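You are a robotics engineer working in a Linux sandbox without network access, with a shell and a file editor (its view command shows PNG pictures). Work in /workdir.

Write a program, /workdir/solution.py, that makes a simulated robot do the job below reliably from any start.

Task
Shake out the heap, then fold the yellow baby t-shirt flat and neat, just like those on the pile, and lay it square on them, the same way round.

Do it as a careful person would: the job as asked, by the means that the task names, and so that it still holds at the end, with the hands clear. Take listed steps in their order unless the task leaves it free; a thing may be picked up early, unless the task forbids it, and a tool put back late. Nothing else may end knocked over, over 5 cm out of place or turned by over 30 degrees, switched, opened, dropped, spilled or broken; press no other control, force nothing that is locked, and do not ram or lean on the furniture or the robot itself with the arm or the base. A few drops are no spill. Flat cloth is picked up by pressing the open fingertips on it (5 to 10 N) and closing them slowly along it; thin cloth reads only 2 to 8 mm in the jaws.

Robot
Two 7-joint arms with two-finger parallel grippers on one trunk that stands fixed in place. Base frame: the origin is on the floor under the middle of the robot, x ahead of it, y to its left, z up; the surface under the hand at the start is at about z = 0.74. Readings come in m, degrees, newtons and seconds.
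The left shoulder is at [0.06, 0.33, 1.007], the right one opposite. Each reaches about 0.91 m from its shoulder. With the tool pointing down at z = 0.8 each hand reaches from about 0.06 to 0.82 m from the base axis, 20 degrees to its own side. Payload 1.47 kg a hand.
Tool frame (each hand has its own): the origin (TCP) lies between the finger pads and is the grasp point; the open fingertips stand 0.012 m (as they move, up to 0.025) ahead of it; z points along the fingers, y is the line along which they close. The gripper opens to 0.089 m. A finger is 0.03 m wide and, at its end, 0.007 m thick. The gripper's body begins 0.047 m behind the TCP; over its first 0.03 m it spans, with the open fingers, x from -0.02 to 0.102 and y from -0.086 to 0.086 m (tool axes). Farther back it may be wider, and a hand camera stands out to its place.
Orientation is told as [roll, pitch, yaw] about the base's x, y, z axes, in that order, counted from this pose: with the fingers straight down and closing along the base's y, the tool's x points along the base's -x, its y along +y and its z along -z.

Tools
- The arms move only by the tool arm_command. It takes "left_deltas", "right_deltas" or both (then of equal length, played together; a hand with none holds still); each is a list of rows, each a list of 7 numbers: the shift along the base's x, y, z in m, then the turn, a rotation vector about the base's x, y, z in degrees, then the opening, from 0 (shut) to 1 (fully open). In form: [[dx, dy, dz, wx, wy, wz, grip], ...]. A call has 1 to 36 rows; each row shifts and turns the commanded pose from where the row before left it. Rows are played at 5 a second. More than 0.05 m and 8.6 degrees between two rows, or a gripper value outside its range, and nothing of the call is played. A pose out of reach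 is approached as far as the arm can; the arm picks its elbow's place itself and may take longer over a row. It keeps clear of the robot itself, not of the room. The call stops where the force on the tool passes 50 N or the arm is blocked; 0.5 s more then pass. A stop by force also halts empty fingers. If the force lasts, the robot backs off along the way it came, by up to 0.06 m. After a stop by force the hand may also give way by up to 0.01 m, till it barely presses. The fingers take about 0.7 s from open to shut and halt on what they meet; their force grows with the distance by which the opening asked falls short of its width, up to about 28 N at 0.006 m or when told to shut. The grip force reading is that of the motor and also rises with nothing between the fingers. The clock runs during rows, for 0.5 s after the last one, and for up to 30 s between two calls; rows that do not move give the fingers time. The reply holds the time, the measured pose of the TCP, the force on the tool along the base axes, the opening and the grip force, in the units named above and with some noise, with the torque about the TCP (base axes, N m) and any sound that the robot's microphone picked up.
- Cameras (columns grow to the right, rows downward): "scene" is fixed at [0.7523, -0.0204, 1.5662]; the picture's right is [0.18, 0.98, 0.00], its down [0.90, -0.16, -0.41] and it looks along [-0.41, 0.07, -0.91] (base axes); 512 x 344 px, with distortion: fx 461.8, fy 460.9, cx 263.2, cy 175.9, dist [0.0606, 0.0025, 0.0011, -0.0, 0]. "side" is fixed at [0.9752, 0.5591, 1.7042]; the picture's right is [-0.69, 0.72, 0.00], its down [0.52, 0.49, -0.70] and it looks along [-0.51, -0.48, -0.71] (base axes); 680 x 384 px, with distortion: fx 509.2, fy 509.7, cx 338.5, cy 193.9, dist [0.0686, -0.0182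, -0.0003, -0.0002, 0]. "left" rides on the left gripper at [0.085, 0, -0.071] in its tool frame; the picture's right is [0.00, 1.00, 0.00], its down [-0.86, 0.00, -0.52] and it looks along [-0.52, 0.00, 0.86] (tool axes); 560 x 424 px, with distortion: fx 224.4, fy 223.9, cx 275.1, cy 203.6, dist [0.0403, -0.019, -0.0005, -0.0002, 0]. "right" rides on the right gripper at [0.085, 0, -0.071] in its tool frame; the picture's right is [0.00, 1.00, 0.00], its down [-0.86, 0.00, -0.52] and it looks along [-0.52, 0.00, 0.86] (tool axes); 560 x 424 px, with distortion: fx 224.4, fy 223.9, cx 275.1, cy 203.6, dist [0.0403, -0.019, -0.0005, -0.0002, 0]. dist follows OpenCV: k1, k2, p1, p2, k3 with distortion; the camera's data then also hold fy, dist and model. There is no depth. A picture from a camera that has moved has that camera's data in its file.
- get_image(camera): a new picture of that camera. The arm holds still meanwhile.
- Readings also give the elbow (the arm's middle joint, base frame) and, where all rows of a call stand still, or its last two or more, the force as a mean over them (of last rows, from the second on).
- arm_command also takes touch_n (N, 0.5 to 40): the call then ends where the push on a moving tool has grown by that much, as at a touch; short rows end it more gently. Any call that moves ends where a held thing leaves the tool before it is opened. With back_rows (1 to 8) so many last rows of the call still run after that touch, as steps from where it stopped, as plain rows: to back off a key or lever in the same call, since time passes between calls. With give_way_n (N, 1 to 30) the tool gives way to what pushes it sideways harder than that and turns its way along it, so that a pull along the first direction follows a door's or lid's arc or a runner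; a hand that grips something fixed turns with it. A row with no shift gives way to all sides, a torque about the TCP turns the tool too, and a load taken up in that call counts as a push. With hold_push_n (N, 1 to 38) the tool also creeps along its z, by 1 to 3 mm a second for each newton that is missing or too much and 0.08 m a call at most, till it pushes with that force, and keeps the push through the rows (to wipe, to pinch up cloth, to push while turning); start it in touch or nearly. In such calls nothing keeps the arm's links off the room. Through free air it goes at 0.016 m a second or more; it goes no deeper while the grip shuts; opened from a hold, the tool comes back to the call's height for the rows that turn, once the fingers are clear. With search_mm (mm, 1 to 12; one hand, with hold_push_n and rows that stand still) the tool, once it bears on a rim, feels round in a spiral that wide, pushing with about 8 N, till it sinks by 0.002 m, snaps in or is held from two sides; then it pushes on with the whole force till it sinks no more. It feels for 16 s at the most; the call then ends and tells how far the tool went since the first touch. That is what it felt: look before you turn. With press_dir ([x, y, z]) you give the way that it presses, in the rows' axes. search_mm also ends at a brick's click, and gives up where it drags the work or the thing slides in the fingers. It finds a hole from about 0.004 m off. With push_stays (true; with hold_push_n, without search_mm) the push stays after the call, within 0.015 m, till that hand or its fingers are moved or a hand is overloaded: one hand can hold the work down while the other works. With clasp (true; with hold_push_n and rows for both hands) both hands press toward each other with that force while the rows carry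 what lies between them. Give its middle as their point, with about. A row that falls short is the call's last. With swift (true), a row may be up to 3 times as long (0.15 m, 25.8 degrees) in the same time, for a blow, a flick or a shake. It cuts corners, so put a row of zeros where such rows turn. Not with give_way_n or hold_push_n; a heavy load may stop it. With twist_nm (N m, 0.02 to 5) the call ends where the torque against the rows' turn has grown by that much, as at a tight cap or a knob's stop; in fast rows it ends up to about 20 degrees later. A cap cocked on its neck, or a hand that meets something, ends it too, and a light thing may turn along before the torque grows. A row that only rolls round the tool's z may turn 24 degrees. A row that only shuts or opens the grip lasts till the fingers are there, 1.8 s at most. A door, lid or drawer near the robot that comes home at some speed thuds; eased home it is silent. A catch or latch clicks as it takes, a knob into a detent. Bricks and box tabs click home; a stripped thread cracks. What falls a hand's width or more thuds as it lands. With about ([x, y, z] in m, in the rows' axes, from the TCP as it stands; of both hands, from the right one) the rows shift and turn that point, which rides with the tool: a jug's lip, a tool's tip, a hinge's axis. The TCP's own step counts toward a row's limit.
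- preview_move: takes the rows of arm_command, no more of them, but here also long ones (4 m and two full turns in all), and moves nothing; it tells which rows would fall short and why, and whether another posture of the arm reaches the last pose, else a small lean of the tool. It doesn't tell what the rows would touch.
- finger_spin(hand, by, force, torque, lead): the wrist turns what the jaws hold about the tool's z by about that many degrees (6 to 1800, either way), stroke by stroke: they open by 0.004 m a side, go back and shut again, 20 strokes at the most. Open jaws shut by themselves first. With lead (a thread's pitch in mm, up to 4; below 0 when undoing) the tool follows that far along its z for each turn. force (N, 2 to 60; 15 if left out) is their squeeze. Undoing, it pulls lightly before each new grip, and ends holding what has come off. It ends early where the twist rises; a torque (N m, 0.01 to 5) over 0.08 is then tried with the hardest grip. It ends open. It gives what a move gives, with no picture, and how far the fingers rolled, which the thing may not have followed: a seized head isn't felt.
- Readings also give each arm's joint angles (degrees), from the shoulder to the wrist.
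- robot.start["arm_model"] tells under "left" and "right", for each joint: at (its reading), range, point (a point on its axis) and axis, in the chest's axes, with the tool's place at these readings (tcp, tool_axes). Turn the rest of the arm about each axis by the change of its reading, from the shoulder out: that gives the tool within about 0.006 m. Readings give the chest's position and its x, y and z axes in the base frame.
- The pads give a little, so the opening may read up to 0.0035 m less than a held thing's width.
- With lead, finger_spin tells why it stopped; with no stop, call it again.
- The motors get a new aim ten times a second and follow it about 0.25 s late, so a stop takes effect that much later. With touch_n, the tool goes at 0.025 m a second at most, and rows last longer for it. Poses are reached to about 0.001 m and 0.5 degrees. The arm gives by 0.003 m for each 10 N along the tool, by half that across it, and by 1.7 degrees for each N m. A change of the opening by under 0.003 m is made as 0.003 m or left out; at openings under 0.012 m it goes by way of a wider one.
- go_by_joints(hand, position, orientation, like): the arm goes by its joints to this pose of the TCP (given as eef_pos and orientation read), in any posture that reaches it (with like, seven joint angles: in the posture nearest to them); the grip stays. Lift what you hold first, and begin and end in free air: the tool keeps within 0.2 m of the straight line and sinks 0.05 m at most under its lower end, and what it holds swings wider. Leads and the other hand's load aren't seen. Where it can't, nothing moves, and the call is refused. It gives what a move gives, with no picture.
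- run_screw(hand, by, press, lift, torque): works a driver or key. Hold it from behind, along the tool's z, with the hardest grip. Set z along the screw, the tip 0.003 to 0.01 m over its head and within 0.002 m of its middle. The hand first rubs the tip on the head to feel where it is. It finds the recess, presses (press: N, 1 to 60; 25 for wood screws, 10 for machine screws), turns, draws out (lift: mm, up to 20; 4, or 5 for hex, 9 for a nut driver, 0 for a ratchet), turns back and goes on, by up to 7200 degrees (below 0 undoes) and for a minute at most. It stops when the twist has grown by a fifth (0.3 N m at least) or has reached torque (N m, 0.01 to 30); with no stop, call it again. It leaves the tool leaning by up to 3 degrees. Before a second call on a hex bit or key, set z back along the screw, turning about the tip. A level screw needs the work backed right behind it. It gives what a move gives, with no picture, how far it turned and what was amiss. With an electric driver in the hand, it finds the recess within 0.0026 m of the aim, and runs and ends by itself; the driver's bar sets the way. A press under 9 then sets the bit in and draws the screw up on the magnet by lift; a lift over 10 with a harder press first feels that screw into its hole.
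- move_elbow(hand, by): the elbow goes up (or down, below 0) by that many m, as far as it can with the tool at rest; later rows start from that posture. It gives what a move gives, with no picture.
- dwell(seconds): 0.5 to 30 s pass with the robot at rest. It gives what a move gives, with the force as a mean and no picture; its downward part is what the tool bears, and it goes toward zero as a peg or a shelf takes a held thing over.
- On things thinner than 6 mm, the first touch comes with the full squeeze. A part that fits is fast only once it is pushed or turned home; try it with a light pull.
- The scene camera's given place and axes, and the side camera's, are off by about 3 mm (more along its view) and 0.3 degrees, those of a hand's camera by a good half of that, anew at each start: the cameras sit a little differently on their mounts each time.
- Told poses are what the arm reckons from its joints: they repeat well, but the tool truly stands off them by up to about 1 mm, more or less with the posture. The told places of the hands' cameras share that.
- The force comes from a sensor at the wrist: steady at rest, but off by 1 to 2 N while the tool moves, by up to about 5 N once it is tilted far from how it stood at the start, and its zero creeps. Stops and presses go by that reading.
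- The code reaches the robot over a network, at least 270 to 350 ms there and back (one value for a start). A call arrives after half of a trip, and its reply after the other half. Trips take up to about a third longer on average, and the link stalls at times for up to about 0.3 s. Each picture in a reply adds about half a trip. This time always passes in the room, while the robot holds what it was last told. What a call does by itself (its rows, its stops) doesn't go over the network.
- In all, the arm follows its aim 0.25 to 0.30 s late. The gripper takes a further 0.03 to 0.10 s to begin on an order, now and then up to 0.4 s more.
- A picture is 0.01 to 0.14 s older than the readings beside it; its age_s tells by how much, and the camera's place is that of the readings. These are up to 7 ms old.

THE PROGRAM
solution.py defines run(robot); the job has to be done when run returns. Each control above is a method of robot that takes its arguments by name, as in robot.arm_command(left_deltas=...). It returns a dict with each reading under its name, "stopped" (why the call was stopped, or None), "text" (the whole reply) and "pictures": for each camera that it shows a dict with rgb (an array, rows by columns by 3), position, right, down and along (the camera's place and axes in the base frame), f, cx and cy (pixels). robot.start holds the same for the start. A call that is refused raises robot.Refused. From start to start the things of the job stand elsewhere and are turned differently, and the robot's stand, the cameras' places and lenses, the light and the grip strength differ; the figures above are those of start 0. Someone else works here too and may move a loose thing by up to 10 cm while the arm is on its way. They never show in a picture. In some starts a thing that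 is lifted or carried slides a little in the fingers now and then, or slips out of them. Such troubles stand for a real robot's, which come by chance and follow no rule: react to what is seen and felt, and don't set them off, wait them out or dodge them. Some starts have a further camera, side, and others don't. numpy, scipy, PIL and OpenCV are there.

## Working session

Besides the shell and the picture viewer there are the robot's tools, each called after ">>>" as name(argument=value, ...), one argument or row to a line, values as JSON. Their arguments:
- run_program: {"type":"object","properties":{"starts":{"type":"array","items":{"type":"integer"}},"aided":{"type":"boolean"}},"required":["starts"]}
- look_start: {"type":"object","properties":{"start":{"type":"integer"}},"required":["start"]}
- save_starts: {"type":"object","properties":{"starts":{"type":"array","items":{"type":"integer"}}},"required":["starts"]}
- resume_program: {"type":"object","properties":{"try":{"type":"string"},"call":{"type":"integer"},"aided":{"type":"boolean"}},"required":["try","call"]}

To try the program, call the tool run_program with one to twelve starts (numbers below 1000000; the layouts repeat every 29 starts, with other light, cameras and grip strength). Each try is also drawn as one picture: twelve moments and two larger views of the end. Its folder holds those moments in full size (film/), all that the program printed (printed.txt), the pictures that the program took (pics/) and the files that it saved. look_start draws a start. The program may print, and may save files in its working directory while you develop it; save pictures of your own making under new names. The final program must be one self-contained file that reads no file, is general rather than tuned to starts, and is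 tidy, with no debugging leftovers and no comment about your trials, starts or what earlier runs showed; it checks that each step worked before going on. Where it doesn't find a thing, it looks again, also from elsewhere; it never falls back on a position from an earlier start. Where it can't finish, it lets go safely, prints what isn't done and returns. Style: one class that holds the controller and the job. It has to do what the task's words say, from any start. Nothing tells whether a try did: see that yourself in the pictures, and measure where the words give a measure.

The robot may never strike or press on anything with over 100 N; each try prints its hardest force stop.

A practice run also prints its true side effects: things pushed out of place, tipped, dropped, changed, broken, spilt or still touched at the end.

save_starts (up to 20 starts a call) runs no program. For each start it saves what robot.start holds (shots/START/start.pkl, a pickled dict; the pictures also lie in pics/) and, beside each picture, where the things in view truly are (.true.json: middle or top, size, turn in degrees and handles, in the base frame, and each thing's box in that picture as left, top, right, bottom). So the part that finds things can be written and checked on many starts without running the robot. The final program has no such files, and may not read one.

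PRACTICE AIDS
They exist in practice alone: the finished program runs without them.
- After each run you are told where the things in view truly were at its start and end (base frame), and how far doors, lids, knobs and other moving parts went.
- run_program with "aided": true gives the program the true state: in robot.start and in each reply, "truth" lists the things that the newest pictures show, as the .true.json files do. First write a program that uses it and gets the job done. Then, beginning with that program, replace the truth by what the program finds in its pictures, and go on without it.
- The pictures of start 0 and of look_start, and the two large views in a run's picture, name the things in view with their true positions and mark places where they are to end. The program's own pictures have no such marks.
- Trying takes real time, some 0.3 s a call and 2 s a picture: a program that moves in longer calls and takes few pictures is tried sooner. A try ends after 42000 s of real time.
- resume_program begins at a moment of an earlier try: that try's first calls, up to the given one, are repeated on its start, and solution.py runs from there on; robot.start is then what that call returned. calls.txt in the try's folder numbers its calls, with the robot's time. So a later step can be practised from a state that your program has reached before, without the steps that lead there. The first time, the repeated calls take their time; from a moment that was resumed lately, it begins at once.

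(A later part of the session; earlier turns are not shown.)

>>> run_program(
  starts=[4,6,7,8,10,11,12,14,15,16,19,24],
  aided=true,
)

```text
start 4: the program ran to its end; ended at 92 s after 42 calls; force stops 0; side effects: bt tee on the floor; picture: runs/020_start4/film.png
truly, at the start (base frame, m): yellow baby t-shirt middle [0.447, 0.057, 0.762], its own corners (two of the hem, then the upper outer ends) [[0.469, 0.106, 0.742], [0.505, 0.05, 0.742], [0.48, 0.012, 0.741], [0.373, 0.129, 0.741]], the middle of its top edge [0.457, 0.029, 0.77], 28% lying open; folded baby t-shirt middle [0.48, -0.338, 0.779], turned -60.0 degrees; folded baby t-shirt middle [0.484, -0.325, 0.759], turned -62.0 degrees; display board middle [0.482, -0.331, 0.744], turned -61.0 degrees
truly, at the end (base frame, m): yellow baby t-shirt middle [0.48, 0.305, 0.022], its own corners (two of the hem, then the upper outer ends) [[0.585, 0.234, 0.003], [0.464, 0.333, 0.002], [0.429, 0.402, 0.001], [0.369, 0.299, 0.001]], the middle of its top edge [0.527, 0.345, 0.033], 27% lying open; folded baby t-shirt middle [0.48, -0.338, 0.779], turned -60.0 degrees; folded baby t-shirt middle [0.484, -0.325, 0.759], turned -62.0 degrees; display board middle [0.482, -0.331, 0.744], turned -61.0 degrees
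Letting go: the hands would meet
Letting go: the hands would meet
ERR the shirt was not found

start 6: the program did not end by itself; ended at 4000 s after 3533 calls; force stops 0; side effects: bt tee is still touched; picture: runs/020_start6/film.png
truly, at the start (base frame, m): yellow baby t-shirt middle [0.475, 0.016, 0.771], its own corners (two of the hem, then the upper outer ends) [[0.529, 0.042, 0.742], [0.485, 0.038, 0.742], [0.396, 0.067, 0.744], [0.496, -0.088, 0.741]], the middle of its top edge [0.392, -0.025, 0.75], 25% lying open; folded baby t-shirt middle [0.47, -0.413, 0.779], turned -99.0 degrees; folded baby t-shirt middle [0.478, -0.416, 0.759], turned -102.0 degrees; display board middle [0.476, -0.408, 0.744], turned -101.0 degrees
truly, at the end (base frame, m): yellow baby t-shirt middle [0.452, -0.052, 0.751], its own corners (two of the hem, then the upper outer ends) [[0.564, -0.157, 0.815], [0.582, 0.11, 0.761], [0.379, 0.065, 0.741], [0.425, -0.255, 0.751]], the middle of its top edge [0.304, -0.08, 0.744], 81% lying open; folded baby t-shirt middle [0.478, -0.416, 0.759], turned -102.0 degrees; folded baby t-shirt middle [0.47, -0.413, 0.779], turned -99.0 degrees; display board middle [0.476, -0.408, 0.744], turned -101.0 degrees

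start 7: the program ran to its end; ended at 424 s after 150 calls; force stops 0; side effects: none; picture: runs/020_start7/film.png
truly, at the start (base frame, m): yellow baby t-shirt middle [0.566, 0.022, 0.762], its own corners (two of the hem, then the upper outer ends) [[0.538, -0.024, 0.742], [0.509, 0.036, 0.742], [0.538, 0.071, 0.741], [0.631, -0.057, 0.741]], the middle of its top edge [0.559, 0.051, 0.77], 28% lying open; folded baby t-shirt middle [0.498, -0.354, 0.779], turned -115.0 degrees; folded baby t-shirt middle [0.506, -0.358, 0.759], turned -118.0 degrees; display board middle [0.505, -0.352, 0.744], turned -117.0 degrees
truly, at the end (base frame, m): yellow baby t-shirt middle [0.513, -0.01, 0.745], its own corners (two of the hem, then the upper outer ends) [[0.628, 0.161, 0.742], [0.712, -0.067, 0.748], [0.506, -0.177, 0.741], [0.407, 0.126, 0.741]], the middle of its top edge [0.372, -0.071, 0.742], 89% lying open; folded baby t-shirt middle [0.506, -0.358, 0.759], turned -118.0 degrees; folded baby t-shirt middle [0.498, -0.354, 0.779], turned -115.0 degrees; display board middle [0.505, -0.352, 0.744], turned -117.0 degrees
ERR the shirt could not be laid flat

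start 8: the program did not end by itself; ended at 5255 s after 4792 calls; force stops 0; side effects: bt tee is still touched; picture: runs/020_start8/film.png
truly, at the start (base frame, m): yellow baby t-shirt middle [0.461, 0.053, 0.771], its own corners (two of the hem, then the upper outer ends) [[0.512, 0.083, 0.742], [0.468, 0.076, 0.742], [0.377, 0.097, 0.744], [0.49, -0.049, 0.741]], the middle of its top edge [0.382, 0.005, 0.75], 25% lying open; folded baby t-shirt middle [0.505, -0.373, 0.779], turned -116.0 degrees; folded baby t-shirt middle [0.513, -0.375, 0.759], turned -119.0 degrees; display board middle [0.513, -0.371, 0.744], turned -117.0 degrees
truly, at the end (base frame, m): yellow baby t-shirt middle [0.396, -0.003, 0.754], its own corners (two of the hem, then the upper outer ends) [[0.503, 0.021, 0.742], [0.369, 0.146, 0.75], [0.385, 0.131, 0.75], [0.386, -0.141, 0.751]], the middle of its top edge [0.438, -0.071, 0.745], 37% lying open

start 10: the program ran to its end; ended at 163 s after 69 calls; force stops 0; side effects: bt tee on the floor; picture: runs/020_start10/film.png
truly, at the start (base frame, m): yellow baby t-shirt middle [0.568, 0.048, 0.762], its own corners (two of the hem, then the upper outer ends) [[0.591, 0.097, 0.742], [0.626, 0.04, 0.742], [0.601, 0.003, 0.741], [0.495, 0.12, 0.741]], the middle of its top edge [0.578, 0.02, 0.77], 28% lying open; folded baby t-shirt middle [0.609, -0.361, 0.779], turned -107.0 degrees; folded baby t-shirt middle [0.618, -0.365, 0.759], turned -109.0 degrees; display board middle [0.616, -0.358, 0.744], turned -108.0 degrees
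truly, at the end (base frame, m): yellow baby t-shirt middle [0.542, 0.293, 0.016], its own corners (two of the hem, then the upper outer ends) [[0.585, 0.392, 0.014], [0.415, 0.378, 0.007], [0.523, 0.308, 0.043], [0.577, 0.226, 0.038]], the middle of its top edge [0.576, 0.341, 0.029], 31% lying open; folded baby t-shirt middle [0.609, -0.361, 0.779], turned -107.0 degrees; folded baby t-shirt middle [0.618, -0.365, 0.759], turned -109.0 degrees; display board middle [0.616, -0.358, 0.744], turned -108.0 degrees
Letting go: the right hand holds no cloth
Letting go: the hands would meet
Letting go: the hands would meet
ERR the shirt was not found

start 11: the program ran to its end; ended at 359 s after 128 calls; force stops 3, the hardest at 127 N; side effects: none; picture: runs/020_start11/film.png
truly, at the start (base frame, m): yellow baby t-shirt middle [0.533, 0.302, 0.771], its own corners (two of the hem, then the upper outer ends) [[0.582, 0.336, 0.742], [0.539, 0.325, 0.742], [0.447, 0.34, 0.744], [0.57, 0.203, 0.741]], the middle of its top edge [0.458, 0.248, 0.75], 25% lying open; folded baby t-shirt middle [0.523, -0.131, 0.779], turned -84.0 degrees; folded baby t-shirt middle [0.531, -0.129, 0.759], turned -87.0 degrees; display board middle [0.528, -0.126, 0.744], turned -86.0 degrees
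truly, at the end (base frame, m): yellow baby t-shirt middle [0.46, 0.193, 0.745], its own corners (two of the hem, then the upper outer ends) [[0.672, 0.15, 0.742], [0.565, 0.38, 0.749], [0.347, 0.307, 0.741], [0.465, 0.051, 0.741]], the middle of its top edge [0.314, 0.128, 0.741], 93% lying open; folded baby t-shirt middle [0.531, -0.129, 0.759], turned -87.0 degrees; display board middle [0.528, -0.126, 0.744], turned -86.0 degrees; folded baby t-shirt middle [0.523, -0.131, 0.779], turned -84.0 degrees
Letting go: the arm was stopped: stopped in row 6 (right hand): the force on the tool passed its limit at 127 N (the readings are from after the stop); the commanded pose is now the measured one
Letting go: the arm was stopped: stopped in row 6 (right hand): the force on the tool passed its limit at 110 N (the readings are from after the stop); the commanded pose is now the measured one
Letting go: the arm was stopped: stopped in row 6 (right hand): the force on the tool passed its limit at 117 N (the readings are from after the stop); the commanded pose is now the measured one
ERR the shirt could not be laid flat

start 12: the program ran to its end; ended at 523 s after 180 calls; force stops 0; side effects: none; picture: runs/020_start12/film.png
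truly, at the start (base frame, m): yellow baby t-shirt middle [0.512, -0.094, 0.762], its own corners (two of the hem, then the upper outer ends) [[0.536, -0.045, 0.742], [0.57, -0.103, 0.742], [0.545, -0.14, 0.741], [0.44, -0.021, 0.741]], the middle of its top edge [0.522, -0.123, 0.77], 28% lying open; folded baby t-shirt middle [0.486, -0.477, 0.779], turned -97.0 degrees; folded baby t-shirt middle [0.495, -0.482, 0.759], turned -100.0 degrees; display board middle [0.492, -0.473, 0.744], turned -98.0 degrees
truly, at the end (base frame, m): yellow baby t-shirt middle [0.43, -0.097, 0.749], its own corners (two of the hem, then the upper outer ends) [[0.526, -0.189, 0.742], [0.416, -0.277, 0.742], [0.537, -0.112, 0.752], [0.496, 0.03, 0.745]], the middle of its top edge [0.407, 0.025, 0.743], 50% lying open; folded baby t-shirt middle [0.486, -0.477, 0.779], turned -97.0 degrees; folded baby t-shirt middle [0.495, -0.482, 0.759], turned -100.0 degrees; display board middle [0.492, -0.473, 0.744], turned -98.0 degrees
Letting go: the hands would meet
ERR the shirt could not be laid flat

start 14: the program ran to its end; ended at 415 s after 152 calls; force stops 0; side effects: none; picture: runs/020_start14/film.png
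truly, at the start (base frame, m): yellow baby t-shirt middle [0.556, 0.092, 0.762], its own corners (two of the hem, then the upper outer ends) [[0.534, 0.042, 0.742], [0.498, 0.098, 0.742], [0.522, 0.136, 0.741], [0.631, 0.021, 0.741]], the middle of its top edge [0.545, 0.12, 0.77], 28% lying open; folded baby t-shirt middle [0.545, -0.331, 0.779], turned -80.0 degrees; folded baby t-shirt middle [0.553, -0.324, 0.759], turned -83.0 degrees; display board middle [0.549, -0.325, 0.744], turned -81.0 degrees
truly, at the end (base frame, m): yellow baby t-shirt middle [0.465, -0.02, 0.747], its own corners (two of the hem, then the upper outer ends) [[0.559, 0.091, 0.742], [0.379, 0.183, 0.751], [0.557, 0.018, 0.757], [0.561, -0.148, 0.746]], the middle of its top edge [0.45, -0.165, 0.756], 55% lying open; folded baby t-shirt middle [0.545, -0.331, 0.779], turned -80.0 degrees; folded baby t-shirt middle [0.553, -0.324, 0.759], turned -83.0 degrees; display board middle [0.549, -0.325, 0.744], turned -81.0 degrees
ERR the shirt could not be laid flat

start 15: the program ran to its end; ended at 443 s after 158 calls; force stops 0; side effects: none; picture: runs/020_start15/film.png
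truly, at the start (base frame, m): yellow baby t-shirt middle [0.563, 0.093, 0.762], its own corners (two of the hem, then the upper outer ends) [[0.541, 0.043, 0.742], [0.505, 0.1, 0.742], [0.53, 0.137, 0.741], [0.637, 0.021, 0.741]], the middle of its top edge [0.553, 0.121, 0.77], 28% lying open; folded baby t-shirt middle [0.551, -0.276, 0.779], turned -99.0 degrees; folded baby t-shirt middle [0.56, -0.282, 0.759], turned -101.0 degrees; display board middle [0.557, -0.272, 0.744], turned -100.0 degrees
truly, at the end (base frame, m): yellow baby t-shirt middle [0.545, 0.059, 0.75], its own corners (two of the hem, then the upper outer ends) [[0.497, 0.228, 0.745], [0.604, 0.161, 0.741], [0.691, -0.005, 0.749], [0.387, 0.06, 0.757]], the middle of its top edge [0.522, -0.086, 0.743], 75% lying open; folded baby t-shirt middle [0.539, -0.266, 0.779], turned -96.0 degrees; folded baby t-shirt middle [0.548, -0.271, 0.759], turned -98.0 degrees; display board middle [0.545, -0.262, 0.744], turned -97.0 degrees
ERR the shirt could not be laid flat

start 16: the program did not end by itself; ended at 4090 s after 3666 calls; force stops 0; side effects: bt tee is still touched; picture: runs/020_start16/film.png
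truly, at the start (base frame, m): yellow baby t-shirt middle [0.518, 0.026, 0.762], its own corners (two of the hem, then the upper outer ends) [[0.485, -0.018, 0.742], [0.462, 0.045, 0.742], [0.494, 0.077, 0.741], [0.574, -0.06, 0.741]], the middle of its top edge [0.513, 0.056, 0.77], 28% lying open; folded baby t-shirt middle [0.414, -0.388, 0.779], turned -101.0 degrees; folded baby t-shirt middle [0.422, -0.39, 0.759], turned -103.0 degrees; display board middle [0.42, -0.384, 0.744], turned -102.0 degrees
truly, at the end (base frame, m): yellow baby t-shirt middle [0.505, -0.037, 1.019], its own corners (two of the hem, then the upper outer ends) [[0.514, -0.05, 0.848], [0.526, -0.096, 0.977], [0.504, 0.009, 1.19], [0.524, -0.024, 0.861]], the middle of its top edge [0.584, -0.024, 1.066], 11% lying open; folded baby t-shirt middle [0.414, -0.388, 0.779], turned -101.0 degrees; folded baby t-shirt middle [0.422, -0.39, 0.759], turned -103.0 degrees; display board middle [0.42, -0.384, 0.744], turned -102.0 degrees

start 19: the program did not end by itself; ended at 3236 s after 2916 calls; force stops 0; side effects: bt tee is still touched; picture: runs/020_start19/film.png
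truly, at the start (base frame, m): yellow baby t-shirt middle [0.566, 0.098, 0.762], its own corners (two of the hem, then the upper outer ends) [[0.543, 0.049, 0.742], [0.508, 0.106, 0.742], [0.533, 0.144, 0.741], [0.639, 0.026, 0.741]], the middle of its top edge [0.556, 0.127, 0.77], 28% lying open; folded baby t-shirt middle [0.558, -0.238, 0.779], turned -82.0 degrees; folded baby t-shirt middle [0.566, -0.232, 0.759], turned -85.0 degrees; display board middle [0.562, -0.232, 0.744], turned -83.0 degrees
truly, at the end (base frame, m): yellow baby t-shirt middle [0.644, 0.082, 0.983], its own corners (two of the hem, then the upper outer ends) [[0.688, 0.067, 0.928], [0.709, -0.117, 1.02], [0.696, 0.012, 0.823], [0.574, 0.288, 1.054]], the middle of its top edge [0.607, 0.184, 0.913], 18% lying open; folded baby t-shirt middle [0.558, -0.238, 0.779], turned -82.0 degrees; folded baby t-shirt middle [0.566, -0.232, 0.759], turned -85.0 degrees; display board middle [0.562, -0.232, 0.744], turned -83.0 degrees

start 24: the program ran to its end; ended at 305 s after 123 calls; force stops 0; side effects: none; picture: runs/020_start24/film.png
truly, at the start (base frame, m): yellow baby t-shirt middle [0.577, 0.021, 0.771], its own corners (two of the hem, then the upper outer ends) [[0.63, 0.048, 0.742], [0.586, 0.044, 0.742], [0.497, 0.072, 0.744], [0.599, -0.082, 0.741]], the middle of its top edge [0.494, -0.021, 0.75], 25% lying open; folded baby t-shirt middle [0.547, -0.404, 0.779], turned -117.0 degrees; folded baby t-shirt middle [0.554, -0.408, 0.759], turned -120.0 degrees; display board middle [0.554, -0.403, 0.744], turned -118.0 degrees
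truly, at the end (base frame, m): yellow baby t-shirt middle [0.477, -0.058, 0.749], its own corners (two of the hem, then the upper outer ends) [[0.583, -0.216, 0.746], [0.615, 0.024, 0.744], [0.441, 0.15, 0.746], [0.422, -0.188, 0.749]], the middle of its top edge [0.52, -0.038, 0.742], 59% lying open; folded baby t-shirt middle [0.547, -0.404, 0.779], turned -117.0 degrees; folded baby t-shirt middle [0.554, -0.408, 0.759], turned -120.0 degrees; display board middle [0.554, -0.403, 0.744], turned -118.0 degrees
Letting go: the hands would meet
Letting go: the hands would meet
Letting go: the hands would meet
Letting go: the hands would meet
ERR the shirt could not be laid flat
```

```bash
cd /workdir; for n in 6 8 16 19; do echo == $n; head -n 3000 runs/020_start$n/log.txt | tail -n 2 | cut -c1-330; done; grep -h -B3 -A1 'passed its limit at 127' runs/020_start11/log.txt | head -5 | cut -c1-300; for n in 4 6 7 8 10 11 12 14 15 16 19 24; do echo == $n $(grep survey runs/020_start$n/log.txt | grep spot | sed 's/.*spot//'); grep '   read\|LETGO' runs/020_start$n/log.txt | cut -c1-70; done
```

```text
== 6
[1523] spread_by_hem/spread w21821 t1787.3 L [0.591, 0.098, 0.776] [-30, -4, -79] F[-1.6, -4.4, 0.8] g0.0036 j[7, 58, 119] R [0.561, -0.139, 0.829] [8, 2, 97] F[1.0, 4.9, -1.3] g0.0032 j[13, 78, -64]
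    ! right hand out of reach, approached as far as the arm can: row 1 (row 1: joint 6 at its end (1 is at the shoulder); short by 0.036 m and 4.0 degrees)
== 8
    ! left hand out of reach, approached as far as the arm can: row 1 (row 1: the arm would meet the robot's body; short by 0.078 m and 9.0 degrees)
[1537] look/look/travel w18453 t1817.8 L [0.361, 0.156, 0.777] [30, 0, -88] F[0.4, -1.7, -1.0] g0.0299 j[-54, -29, 176] R [0.455, -0.007, 1.08] [0, 14, -180] F[0.2, 0.7, -0.3] g0.0752 j[139, 14, 34]
== 16
    ! left hand out of reach, approached as far as the arm can: row 1 (row 1: joint 1 at its end (1 is at the shoulder); short by 0.037 m and 6.0 degrees)
[1543] lay_flat/shake_out/hang_and_trail w21968 t1845.1 L [0.497, 0.001, 1.209] [29, -30, -93] F[0.0, -0.9, 0.1] g0.0032 j[175, -38, -21] R [0.38, -0.464, 1.02] [0, 0, 135] F[0.7, -0.3, 0.1] g0.0888 j[-23, -26, 22]
== 19
[1518] spread_by_ends/spread w24520 t1719.0 L [0.569, 0.263, 1.062] [5, -1, -81] F[1.3, -3.3, -1.5] g0.0055 j[4, 45, -70] R [0.704, -0.097, 1.039] [-10, -3, 96] F[-0.3, 3.0, -0.6] g0.0047 j[33, 40, 98]
    ! left hand out of reach, approached as far as the arm can: row 1 (row 1: joint 6 at its end (1 is at the shoulder); short by 0.036 m and 2.0 degrees)
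    pinch {'left': [[0.677, 0.354], [0.024, 1.0], 0.036], 'right': [[0.744, 0.136], [-0.024, -1.0], 0.045]}
[69] pinch/pinch/travel w2719 t201.9 L [0.674, 0.353, 0.843] [-1, 0, -92] F[-0.4, 0.1, 0.3] g0.0364 j[-19, 38, 95] R [0.734, 0.044, 0.799] [2, -64, 88] F[-0.3, -0.5, -0.8] g0.0428 j[4, 74, 72]
    ! stops so far: 1, the hardest at 127 N
    ! stopped in row 6 (right hand): the force on the tool passed its limit at 127 N (the readings are from after the stop); the commanded pose is now the measured one
    LETGO the arm was stopped: stopped in row 6 (right hand): the force on the tool passed its limit at 127 N (the readings are from after the stop); the commanded pose is now the measured one
== 4 [0.519 0.035] edges [(96, np.float64(0.192)), (-174, np.float64(-0.226))]
    read h24.8 n159.1 s141.0 150.6 up0 [5.0000e-01 1.2000e-02 1.3375e+
    LETGO the hands would meet
    read h25.6 n154.4 s144.2 138.7 up0 [5.85000e-01 1.67000e-01 1.7863
    LETGO the hands would meet
== 6 [ 0.518 -0.057] edges [(87, np.float64(0.189)), (177, np.float64(-0.252))]
    read h25.4 n171.7 s172.6 137.0 up1 [ 5.47000e-01 -6.00000e-03  1.7
    read h9.3 n131.2 s65.3 115.5 up0 [ 3.550e-01 -4.800e-02  3.553e+02
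    read h1.3 n94.0 s29.3 31.9 up0 [ 5.76000e-01 -5.50000e-02  1.75279
== 7 [ 0.558 -0.01 ] edges [(89, np.float64(0.192)), (179, np.float64(-0.333))]
    read h24.7 n155.5 s140.0 150.2 up0 [5.11000e-01 6.80000e-02 3.1149
    read h2.1 n82.4 s33.0 23.9 up0 [ 6.20000e-01 -1.10000e-02  1.77548
    read h1.1 n4.3 s16.0 20.6 up1 [6.73000e-01 4.60000e-02 1.98395e+02
    read h1.6 n2.5 s6.7 19.9 up0 [5.91000e-01 1.52000e-01 2.61505e+02]
    read h2.6 n5.1 s10.8 13.2 up1 [5.83000e-01 1.52000e-01 2.60709e+02
    read h5.3 n22.3 s26.4 20.6 up0 [5.89000e-01 1.49000e-01 2.54393e+0
    read h8.7 n135.9 s74.5 117.4 up1 [ 0.388 -0.016  0.739]
    read h1.7 n104.8 s28.9 41.8 up1 [6.06000e-01 7.00000e-03 1.79791e+
== 8 [ 0.521 -0.007] edges [(92, np.float64(0.185)), (-178, np.float64(-0.238))]
    read h25.7 n171.4 s172.7 136.0 up0 [5.3400e-01 3.5000e-02 1.8197e+
    read h7.2 n151.8 s99.7 121.4 up0 [0.355 0.042 1.087]
    read h8.6 n204.3 s119.4 177.2 up0 [ 0.354  0.013 -0.005]
    read h12.0 n133.9 s23.8 188.0 up0 [4.59000e-01 9.90000e-02 2.21803
== 10 [0.574 0.01 ] edges [(95, np.float64(0.178)), (-175, np.float64(-0.348))]
    read h25.9 n157.9 s142.6 150.5 up0 [6.24000e-01 9.00000e-03 1.3498
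    LETGO the right hand holds no cloth
    read h27.0 n176.7 s164.0 163.1 up0 [  0.55    0.13  123.671]
    LETGO the hands would meet
    read h26.7 n176.9 s150.7 157.4 up0 [  0.615   0.249 213.294]
    LETGO the hands would meet
== 11 [0.546 0.213] edges [(96, np.float64(0.394)), (-174, np.float64(-0.34))]
    read h24.0 n168.5 s167.8 136.7 up1 [  0.61    0.29  184.592]
    read h1.4 n82.8 s24.0 27.2 up1 [  0.618   0.222 185.732]
    read h1.8 n5.2 s16.4 18.0 up0 [  0.623   0.269 206.129]
    read h0.8 n3.4 s3.1 20.0 up1 [  0.558   0.377 268.615]
    LETGO the arm was stopped: stopped in row 6 (right hand): the forc
    read h0.7 n3.5 s2.9 20.1 up1 [  0.558   0.377 268.575]
    LETGO the arm was stopped: stopped in row 6 (right hand): the forc
    read h0.8 n3.6 s2.8 20.0 up1 [  0.558   0.377 268.549]
    LETGO the arm was stopped: stopped in row 6 (right hand): the forc
    read h0.7 n3.6 s2.9 19.8 up1 [  0.558   0.377 268.713]
    read h1.2 n95.8 s31.6 34.8 up0 [  0.6     0.228 188.016]
== 12 [ 0.531 -0.124] edges [(94, np.float64(0.041)), (-176, np.float64(-0.277))]
    read h25.2 n155.6 s137.5 152.4 up0 [ 5.71000e-01 -1.36000e-01  1.3
    read h7.8 n116.4 s160.0 17.8 up0 [  0.484  -0.236 140.671]
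    read h9.9 n142.9 s176.8 15.2 up0 [  0.478  -0.232 146.009]
    read h9.3 n186.4 s151.6 165.4 up0 [ 0.366 -0.201  5.114]
    read h12.6 n219.9 s171.7 189.2 up0 [ 0.368 -0.2    4.293]
    LETGO the hands would meet
    read h26.5 n174.4 s143.5 178.3 up0 [  0.601  -0.309 155.957]
    read h8.6 n157.7 s142.9 150.4 up0 [ 0.352 -0.107  2.5  ]
    read h8.9 n154.6 s141.8 147.0 up0 [ 0.354 -0.105  4.887]
== 14 [0.556 0.013] edges [(97, np.float64(0.184)), (-173, np.float64(-0.328))]
    read h23.3 n152.7 s139.8 147.2 up0 [4.92000e-01 1.33000e-01 3.2115
    read h9.5 n106.7 s108.6 45.8 up1 [ 4.000e-01 -4.000e-03  7.297e+00
    read h1.3 n81.8 s22.1 26.8 up1 [6.2200e-01 3.2000e-02 1.9042e+02]
    read h1.6 n4.1 s20.5 25.4 up0 [6.65000e-01 8.70000e-02 2.07244e+02
    read h1.3 n4.1 s6.7 24.5 up1 [5.57000e-01 1.85000e-01 2.70625e+02]
    read h2.9 n6.9 s14.8 17.5 up0 [5.65000e-01 1.62000e-01 2.62127e+02
    read h4.4 n7.7 s13.8 13.7 up1 [5.62000e-01 1.69000e-01 2.61063e+02
    read h4.5 n28.1 s27.1 32.9 up0 [5.66000e-01 1.53000e-01 2.54208e+0
== 15 [0.56 0.064] edges [(96, np.float64(0.197)), (-174, np.float64(-0.339))]
    read h24.1 n154.4 s140.9 146.7 up0 [5.08000e-01 1.36000e-01 3.1709
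    read h7.5 n151.9 s113.0 122.9 up0 [ 0.41  -0.017  7.527]
    read h10.9 n200.7 s174.3 161.8 up0 [0.4   0.02  7.711]
    read h1.6 n74.2 s18.7 19.2 up1 [6.40000e-01 7.90000e-02 1.86991e+0
    read h1.1 n4.4 s18.5 19.8 up0 [6.6900e-01 1.3700e-01 2.0624e+02]
    read h1.4 n3.9 s10.9 20.4 up1 [5.75000e-01 2.26000e-01 2.68659e+02
    read h3.4 n6.4 s7.6 23.0 up0 [5.6400e-01 2.2300e-01 2.6742e+02]
    read h4.5 n14.7 s24.2 39.0 up1 [5.81000e-01 2.06000e-01 2.53953e+0
== 16 [ 0.52 -0.029] edges [(84, np.float64(0.247)), (174, np.float64(-0.278))]
    read h24.2 n154.0 s143.2 144.6 up0 [4.76000e-01 8.50000e-02 3.0536
    read h3.3 n81.2 s63.7 65.2 up0 [3.47000e-01 0.00000e+00 3.56518e+0
    read h3.6 n126.3 s63.6 88.5 up0 [ 0.391 -0.056 14.485]
    read h2.0 n59.3 s42.2 35.9 up1 [ 5.85000e-01 -1.10000e-02  1.90284
    read h5.0 n145.6 s126.4 138.5 up0 [ 3.51000e-01 -6.00000e-02  3.51
    read h8.8 n153.0 s117.2 96.8 up0 [ 3.53000e-01 -5.80000e-02  3.552
== 19 [0.563 0.074] edges [(95, np.float64(0.207)), (-175, np.float64(-0.342))]
    read h24.7 n155.8 s140.2 151.3 up0 [5.08000e-01 1.39000e-01 3.1772
    read h8.5 n137.0 s124.4 77.0 up1 [0.4   0.071 3.463]
== 24 [ 0.575 -0.035] edges [(88, np.float64(0.198)), (178, np.float64(-0.351))]
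    read h25.4 n168.0 s166.4 135.6 up1 [ 6.48000e-01 -2.00000e-03  1.7
    read h1.4 n93.6 s30.4 35.7 up0 [ 6.33000e-01 -1.30000e-02  1.79166
    read h2.0 n2.6 s23.8 14.2 up1 [6.91000e-01 1.70000e-02 1.97288e+02
    LETGO the hands would meet
    read h2.0 n2.6 s23.5 14.6 up1 [6.9100e-01 1.7000e-02 1.9706e+02]
    LETGO the hands would meet
    read h2.0 n2.6 s23.8 14.3 up1 [6.92000e-01 1.70000e-02 1.97244e+02
    LETGO the hands would meet
    read h1.9 n2.5 s24.6 13.6 up1 [6.91000e-01 1.70000e-02 1.97634e+02
    LETGO the hands would meet
    read h2.0 n2.6 s24.0 14.0 up1 [6.91000e-01 1.80000e-02 1.97387e+02
    read h1.9 n2.6 s22.5 14.4 up1 [6.98000e-01 2.10000e-02 1.97363e+02
```

```bash
cd /workdir; python3 - <<'E'
import cv2,glob,numpy as np
rows=[]
for n in (7,14,15,12,16,8):
    fs=sorted(glob.glob('runs/020_start%d/v*_read.jpg'%n))[1:8]
    ims=[cv2.resize(cv2.imread(f),(250,250),interpolation=cv2.INTER_AREA) for f in fs]
    cv2.putText(ims[0],str(n),(5,20),0,0.7,(0,0,255),2)
    rows.append(np.hstack(ims+[np.zeros_like(ims[0])]*(7-len(ims))))
cv2.imwrite('viz/a.jpg',np.vstack(rows),[1,88])
E
```

```text
(no output)
```

View /workdir/viz/a.jpg

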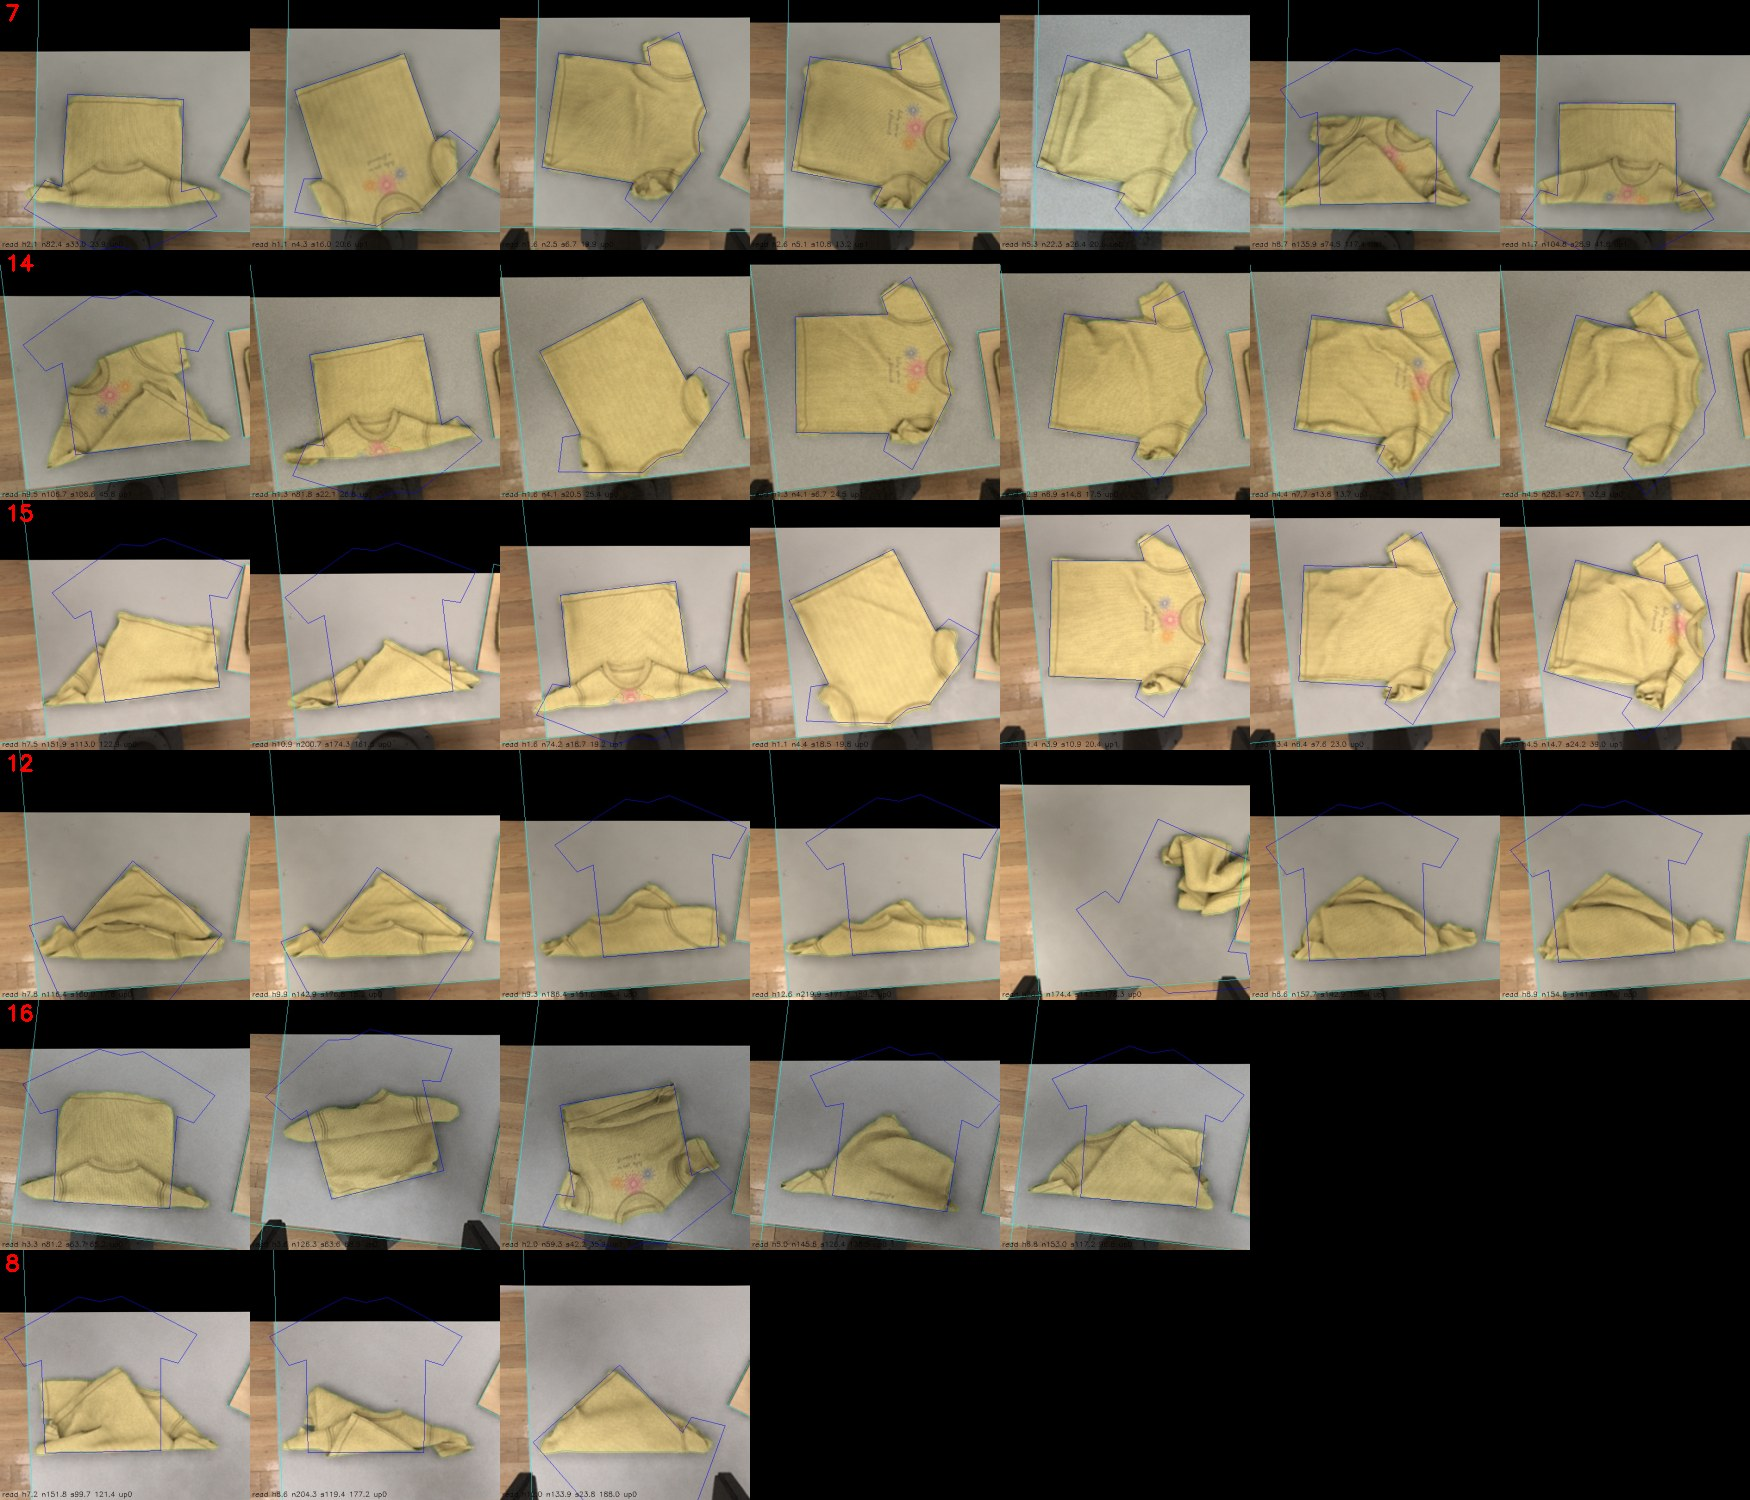

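```bash
cd /workdir; sh2(){ sed 's/F\[[^]]*\] //g; s/ w[0-9]* / /; s/out of reach, approached as far as the arm can//; s/(1 is at the shoulder)//' | cut -c1-210; }; for n in 6 16 19 8; do echo == $n; k=$(grep -n 'row 1 (row 1' runs/020_start$n/log.txt | awk -F: 'NR>3 && $1-p3<=6 {print p3; exit} {p3=p2;p2=p1;p1=$1}'); head -n $k runs/020_start$n/log.txt | grep -v ' pic ' | tail -n 11 | sh2; done
```

```text
== 6
    read h9.3 n131.2 s65.3 115.5 up0 [ 3.550e-01 -4.800e-02  3.553e+02]
    pinch {'left': [[0.535, 0.069], [0.613, 0.79], 0.055], 'right': [[0.35, -0.215], [-0.492, -0.87], 0.055]}
[39] pinch/pinch/travel t108.1 L [0.534, 0.069, 0.84] [0, 0, -128] g0.0552 j[6, 24, 90] R [0.35, -0.214, 0.842] [0, 0, 61] g0.0552 j[2, 10, -34]
[40] spread_by_sleeves/pinch/pinch t110.4 L [0.535, 0.07, 0.772] [0, 0, -128] g0.0552 j[9, 31, 92] R [0.35, -0.216, 0.771] [0, 0, 61] g0.0552 j[2, 20, -24]
[41] spread_by_sleeves/pinch/pinch t118.9 L [0.536, 0.068, 0.767] [0, 0, -128] g0.0072 j[10, 32, 93] R [0.35, -0.216, 0.765] [0, 0, 60] g0.0056 j[3, 20, -23]
[42] spread_by_ends/spread t121.6 L [0.485, 0.106, 1.135] [0, 0, -93] g0.0068 j[8, 2, 116] R [0.46, -0.214, 1.118] [0, 0, 85] g0.0056 j[9, 22, -65]
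    ! right hand : row 8 (row 8: joint 5, 6 at its end ; short by 0.021 m and 2.0 degrees)
[43] spread_by_sleeves/spread_by_ends/spread t123.9 L [0.486, 0.133, 1.136] [0, 0, -93] g0.0068 j[6, 0, 112] R [0.459, -0.242, 1.117] [0, 0, 85] g0.0056 j[4, 20, -69]
[44] spread_by_ends/spread/shake t126.6 L [0.486, 0.133, 1.136] [0, 0, -93] g0.0068 j[6, 0, 112] R [0.459, -0.241, 1.118] [0, 0, 85] g0.0056 j[2, 20, -68]
[45] spread_by_ends/spread t130.1 L [0.52, 0.131, 1.116] [0, 0, -93] g0.0068 j[79, 11, 103] R [0.49, -0.243, 1.104] [0, 0, 85] g0.0056 j[6, 27, -70]
    ! right hand : row 1 (row 1: joint 5, 6 at its end ; short by 0.005 m and 0.0 degrees)
== 16
[96] pinch/pinch/travel t274.6 L [0.39, 0.153, 0.84] [0, 0, -84] g0.0552 j[-14, -8, 118] R [0.428, -0.181, 0.841] [0, 0, 103] g0.0547 j[5, 25, -70]
[97] spread_by_sleeves/pinch/pinch t276.0 L [0.392, 0.153, 0.771] [0, 0, -84] g0.0552 j[-15, 8, 133] R [0.428, -0.183, 0.771] [0, 0, 104] g0.0547 j[3, 33, -62]
[98] spread_by_sleeves/pinch/pinch t288.9 L [0.391, 0.152, 0.765] [0, 0, -85] g0.0053 j[-14, 9, 134] R [0.428, -0.182, 0.768] [0, 0, 104] g0.0069 j[3, 34, -62]
[99] spread_by_ends/spread t291.6 L [0.498, 0.134, 1.138] [0, 0, -96] g0.0053 j[-15, 3, 110] R [0.464, -0.183, 1.112] [0, 0, 85] g0.0064 j[14, 25, -62]
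    ! right hand : row 7 (row 7: joint 5, 6 at its end ; short by 0.024 m and 2.0 degrees)
[100] spread_by_sleeves/spread_by_ends/spread t294.1 L [0.502, 0.165, 1.139] [0, 0, -97] g0.0053 j[-17, 1, 104] R [0.46, -0.213, 1.112] [0, 0, 85] g0.0064 j[9, 21, -66]
[101] spread_by_ends/spread/shake t296.8 L [0.502, 0.164, 1.139] [0, 0, -97] g0.0053 j[-15, 1, 104] R [0.459, -0.214, 1.113] [-1, 0, 85] g0.0064 j[7, 21, -65]
[102] spread_by_ends/spread t300.5 L [0.57, 0.156, 1.099] [0, 0, -97] g0.0053 j[65, 22, 90] R [0.504, -0.218, 1.092] [-1, 0, 85] g0.0064 j[10, 32, -68]
    ! right hand : row 2 (row 2: joint 5, 6 at its end ; short by 0.025 m and 0.0 degrees)
[103] spread_by_ends/spread t301.6 L [0.594, 0.154, 1.085] [0, 0, -96] g0.0053 j[59, 28, 88] R [0.513, -0.219, 1.087] [-1, 0, 85] g0.0064 j[10, 33, -68]
    ! right hand : row 1 (row 1: joint 5, 6 at its end ; short by 0.023 m and 0.0 degrees)
== 19
    read h8.5 n137.0 s124.4 77.0 up1 [0.4   0.071 3.463]
    pinch {'left': [[0.405, 0.248], [-0.396, 0.918], 0.055], 'right': [[0.443, -0.11], [0.553, -0.833], 0.055]}
[39] pinch/pinch/travel t104.8 L [0.407, 0.236, 0.842] [0, 0, -66] g0.0550 j[7, 17, -48] R [0.444, -0.111, 0.841] [0, 0, 124] g0.0554 j[-1, 6, 90]
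[40] spread_by_sleeves/pinch/pinch t107.0 L [0.406, 0.235, 0.772] [0, 0, -66] g0.0550 j[-1, 26, -36] R [0.442, -0.11, 0.771] [0, 0, 124] g0.0554 j[2, 17, 97]
[41] spread_by_sleeves/pinch/pinch t115.5 L [0.407, 0.235, 0.766] [0, -1, -67] g0.0055 j[-1, 26, -36] R [0.444, -0.109, 0.768] [-1, 0, 124] g0.0051 j[2, 18, 97]
[42] spread_by_ends/spread t118.2 L [0.5, 0.233, 1.087] [0, 1, -81] g0.0055 j[1, 31, -61] R [0.535, -0.093, 1.136] [0, 0, 95] g0.0047 j[6, 15, 116]
    ! left hand : row 7 (row 7: joint 6 at its end ; short by 0.049 m and 4.0 degrees)
[43] spread_by_sleeves/spread_by_ends/spread t120.3 L [0.498, 0.253, 1.087] [0, 1, -81] g0.0055 j[-2, 29, -63] R [0.536, -0.112, 1.136] [0, 0, 95] g0.0047 j[4, 13, 113]
[44] spread_by_ends/spread/shake t123.7 L [0.499, 0.252, 1.087] [0, 1, -81] g0.0055 j[-6, 30, -61] R [0.536, -0.112, 1.136] [0, 0, 95] g0.0047 j[4, 13, 113]
[45] spread_by_ends/spread t125.9 L [0.512, 0.254, 1.084] [0, 1, -81] g0.0055 j[4, 33, -67] R [0.57, -0.108, 1.117] [-2, 0, 95] g0.0047 j[45, 18, 103]
    ! left hand : row 1 (row 1: joint 5, 6 at its end ; short by 0.023 m and 0.0 degrees)
== 8
[87] pinch/pinch/travel t260.4 L [0.374, 0.154, 0.841] [0, 0, -92] g0.0548 j[-13, -12, 108] R [0.373, -0.173, 0.841] [0, 0, 74] g0.0552 j[19, -11, 131]
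[88] spread_by_sleeves/pinch/pinch t262.6 L [0.373, 0.154, 0.771] [0, 0, -92] g0.0548 j[-17, 5, 122] R [0.373, -0.172, 0.772] [0, 0, 74] g0.0552 j[18, 2, 133]
[89] spread_by_sleeves/pinch/pinch t270.6 L [0.376, 0.152, 0.768] [0, 0, -92] g0.0077 j[-16, 6, 125] R [0.373, -0.172, 0.764] [0, 0, 74] g0.0055 j[18, 4, 134]
[90] spread_by_ends/spread t273.0 L [0.473, 0.145, 1.136] [-1, 0, -88] g0.0073 j[-18, -4, 114] R [0.485, -0.162, 1.137] [0, 0, 92] g0.0055 j[16, -3, 110]
[91] spread_by_sleeves/spread_by_ends/spread t275.0 L [0.472, 0.164, 1.137] [0, 0, -88] g0.0073 j[-20, -6, 111] R [0.486, -0.181, 1.137] [0, 0, 92] g0.0055 j[14, -4, 107]
[92] spread_by_ends/spread/shake t277.6 L [0.472, 0.164, 1.136] [0, 0, -88] g0.0073 j[-17, -6, 111] R [0.486, -0.18, 1.138] [0, 0, 92] g0.0055 j[14, -4, 107]
[93] spread_by_ends/spread t284.4 L [0.362, 0.157, 0.776] [30, 0, -88] g0.0068 j[-54, -30, 176] R [0.374, -0.181, 0.776] [-30, 0, 92] g0.0053 j[102, 12, 106]
[94] spread_by_ends/spread/release t286.2 L [0.362, 0.157, 0.777] [30, 0, -88] g0.0299 j[-54, -30, 176] R [0.367, -0.182, 0.785] [-30, 0, 92] g0.0304 j[115, 9, 95]
    ! left hand : row 3 (row 3: the arm would meet the robot's body; short by 0.011 m and 0.0 degrees)
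[95] spread_by_ends/spread/release t287.6 L [0.362, 0.157, 0.777] [30, 0, -88] g0.0299 j[-54, -30, 176] R [0.357, -0.182, 0.82] [-30, 0, 92] g0.0304 j[159, 26, 76]
    ! left hand : row 1 (row 1: the arm would meet the robot's body; short by 0.042 m and 0.0 degrees)
```

```bash
cd /workdir; sh2(){ sed 's/F\[[^]]*\] //g; s/ w[0-9]* / /; s/out of reach, approached as far as the arm can//; s/(1 is at the shoulder)//' | cut -c1-210; }; for n in 4 10 12 24; do echo == $n; grep -v ' pic ' runs/020_start$n/log.txt | grep -m2 -B2 LETGO | sh2; done; for n in 4 7 10 11 12 14 15 24; do grep -h -B1 '! .*out of reach' runs/020_start$n/log.txt | grep -v '^--' | sed 's/^\[[0-9]*\] \([^ ]*\).*/\1/; s/.*! \(left\|right\).*(row [0-9]*: \([^;(]*\).*/\1 \2/' | paste - - ; done | sort | uniq -c
```

```text
== 4
[14] lay_flat/shake_out/hang_and_trail t32.8 L [0.496, 0.263, 0.89] [0, 0, -84] g0.0056 j[9, 0, 104] R [0.38, -0.432, 1.02] [0, 0, 135] g0.0888 j[-8, -28, 32]
[15] look/look/travel t35.7 L [0.496, 0.264, 0.89] [0, 0, -84] g0.0056 j[9, 0, 104] R [0.52, 0.029, 0.99] [0, 14, 95] g0.0888 j[23, 33, 136]
    LETGO the hands would meet
--
[26] lay_flat/shake_out/hang_and_trail t65.5 L [0.496, 0.264, 0.89] [0, 0, -85] g0.0077 j[6, 0, 104] R [0.38, -0.433, 1.02] [0, 0, 135] g0.0528 j[-10, -28, 30]
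[27] look/look/travel t68.4 L [0.496, 0.264, 0.89] [0, 0, -85] g0.0077 j[6, 0, 104] R [0.519, 0.03, 0.99] [0, 14, 95] g0.0883 j[21, 34, 138]
    LETGO the hands would meet
== 10
[29] spread_by_ends/spread t81.5 L [0.516, 0.173, 1.134] [0, 0, -85] g0.0068 j[2, 3, 115] R [0.549, -0.158, 1.139] [0, 0, 95] g0.0076 j[19, 11, 104]
[30] shake_out/spread_by_ends/spread t84.0 L [0.514, 0.204, 1.133] [0, 0, -85] g0.0068 j[0, 1, 111] R [0.552, -0.189, 1.14] [0, 0, 95] g0.0000 j[17, 9, 101]
    LETGO the right hand holds no cloth
--
[40] lay_flat/shake_out/hang_and_trail t110.1 L [0.554, 0.239, 0.888] [0, 0, -85] g0.0072 j[1, 11, 107] R [0.38, -0.445, 1.02] [0, 0, 135] g0.0536 j[7, -30, 36]
[41] look/look/travel t112.5 L [0.554, 0.24, 0.889] [0, 0, -85] g0.0072 j[1, 11, 107] R [0.574, 0.006, 0.991] [0, 14, 95] g0.0888 j[33, 37, 126]
    LETGO the hands would meet
== 12
[102] look/look/travel t294.9 L [0.526, -0.102, 0.992] [0, 13, -87] g0.0887 j[41, 60, 142] R [0.549, -0.353, 0.89] [0, 0, 94] g0.0040 j[50, 16, 71]
    ! left hand : row 6 (row 6: the arm is stretched; short by 0.018 m and 2.0 degrees)
    LETGO the hands would meet
== 24
    read h2.0 n2.6 s23.8 14.2 up1 [6.91000e-01 1.70000e-02 1.97288e+02]
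    pinch {'left': [[0.709, -0.105], [0.955, 0.297], 0.036], 'right': [[0.499, -0.191], [-0.955, -0.297], 0.045]}
    LETGO the hands would meet
--
    read h2.0 n2.6 s23.5 14.6 up1 [6.9100e-01 1.7000e-02 1.9706e+02]
    pinch {'left': [[0.708, -0.105], [0.956, 0.293], 0.036], 'right': [[0.498, -0.19], [-0.956, -0.293], 0.045]}
    LETGO the hands would meet
      5 look/look/travel	left joint 1 at its end 
     12 look/look/travel	left joint 1, 6 at its end 
      8 look/look/travel	left the arm is stretched
      4 look/look/travel	right joint 1, 6 at its end 
      7 look/look/travel	right the arm is stretched
      1 spread_by_ends/spread/release	left the arm would meet the robot's body
      2 spread_by_hem/spread	right the arm is stretched
      6 spread_by_hem/spread/release	right the arm is stretched
```

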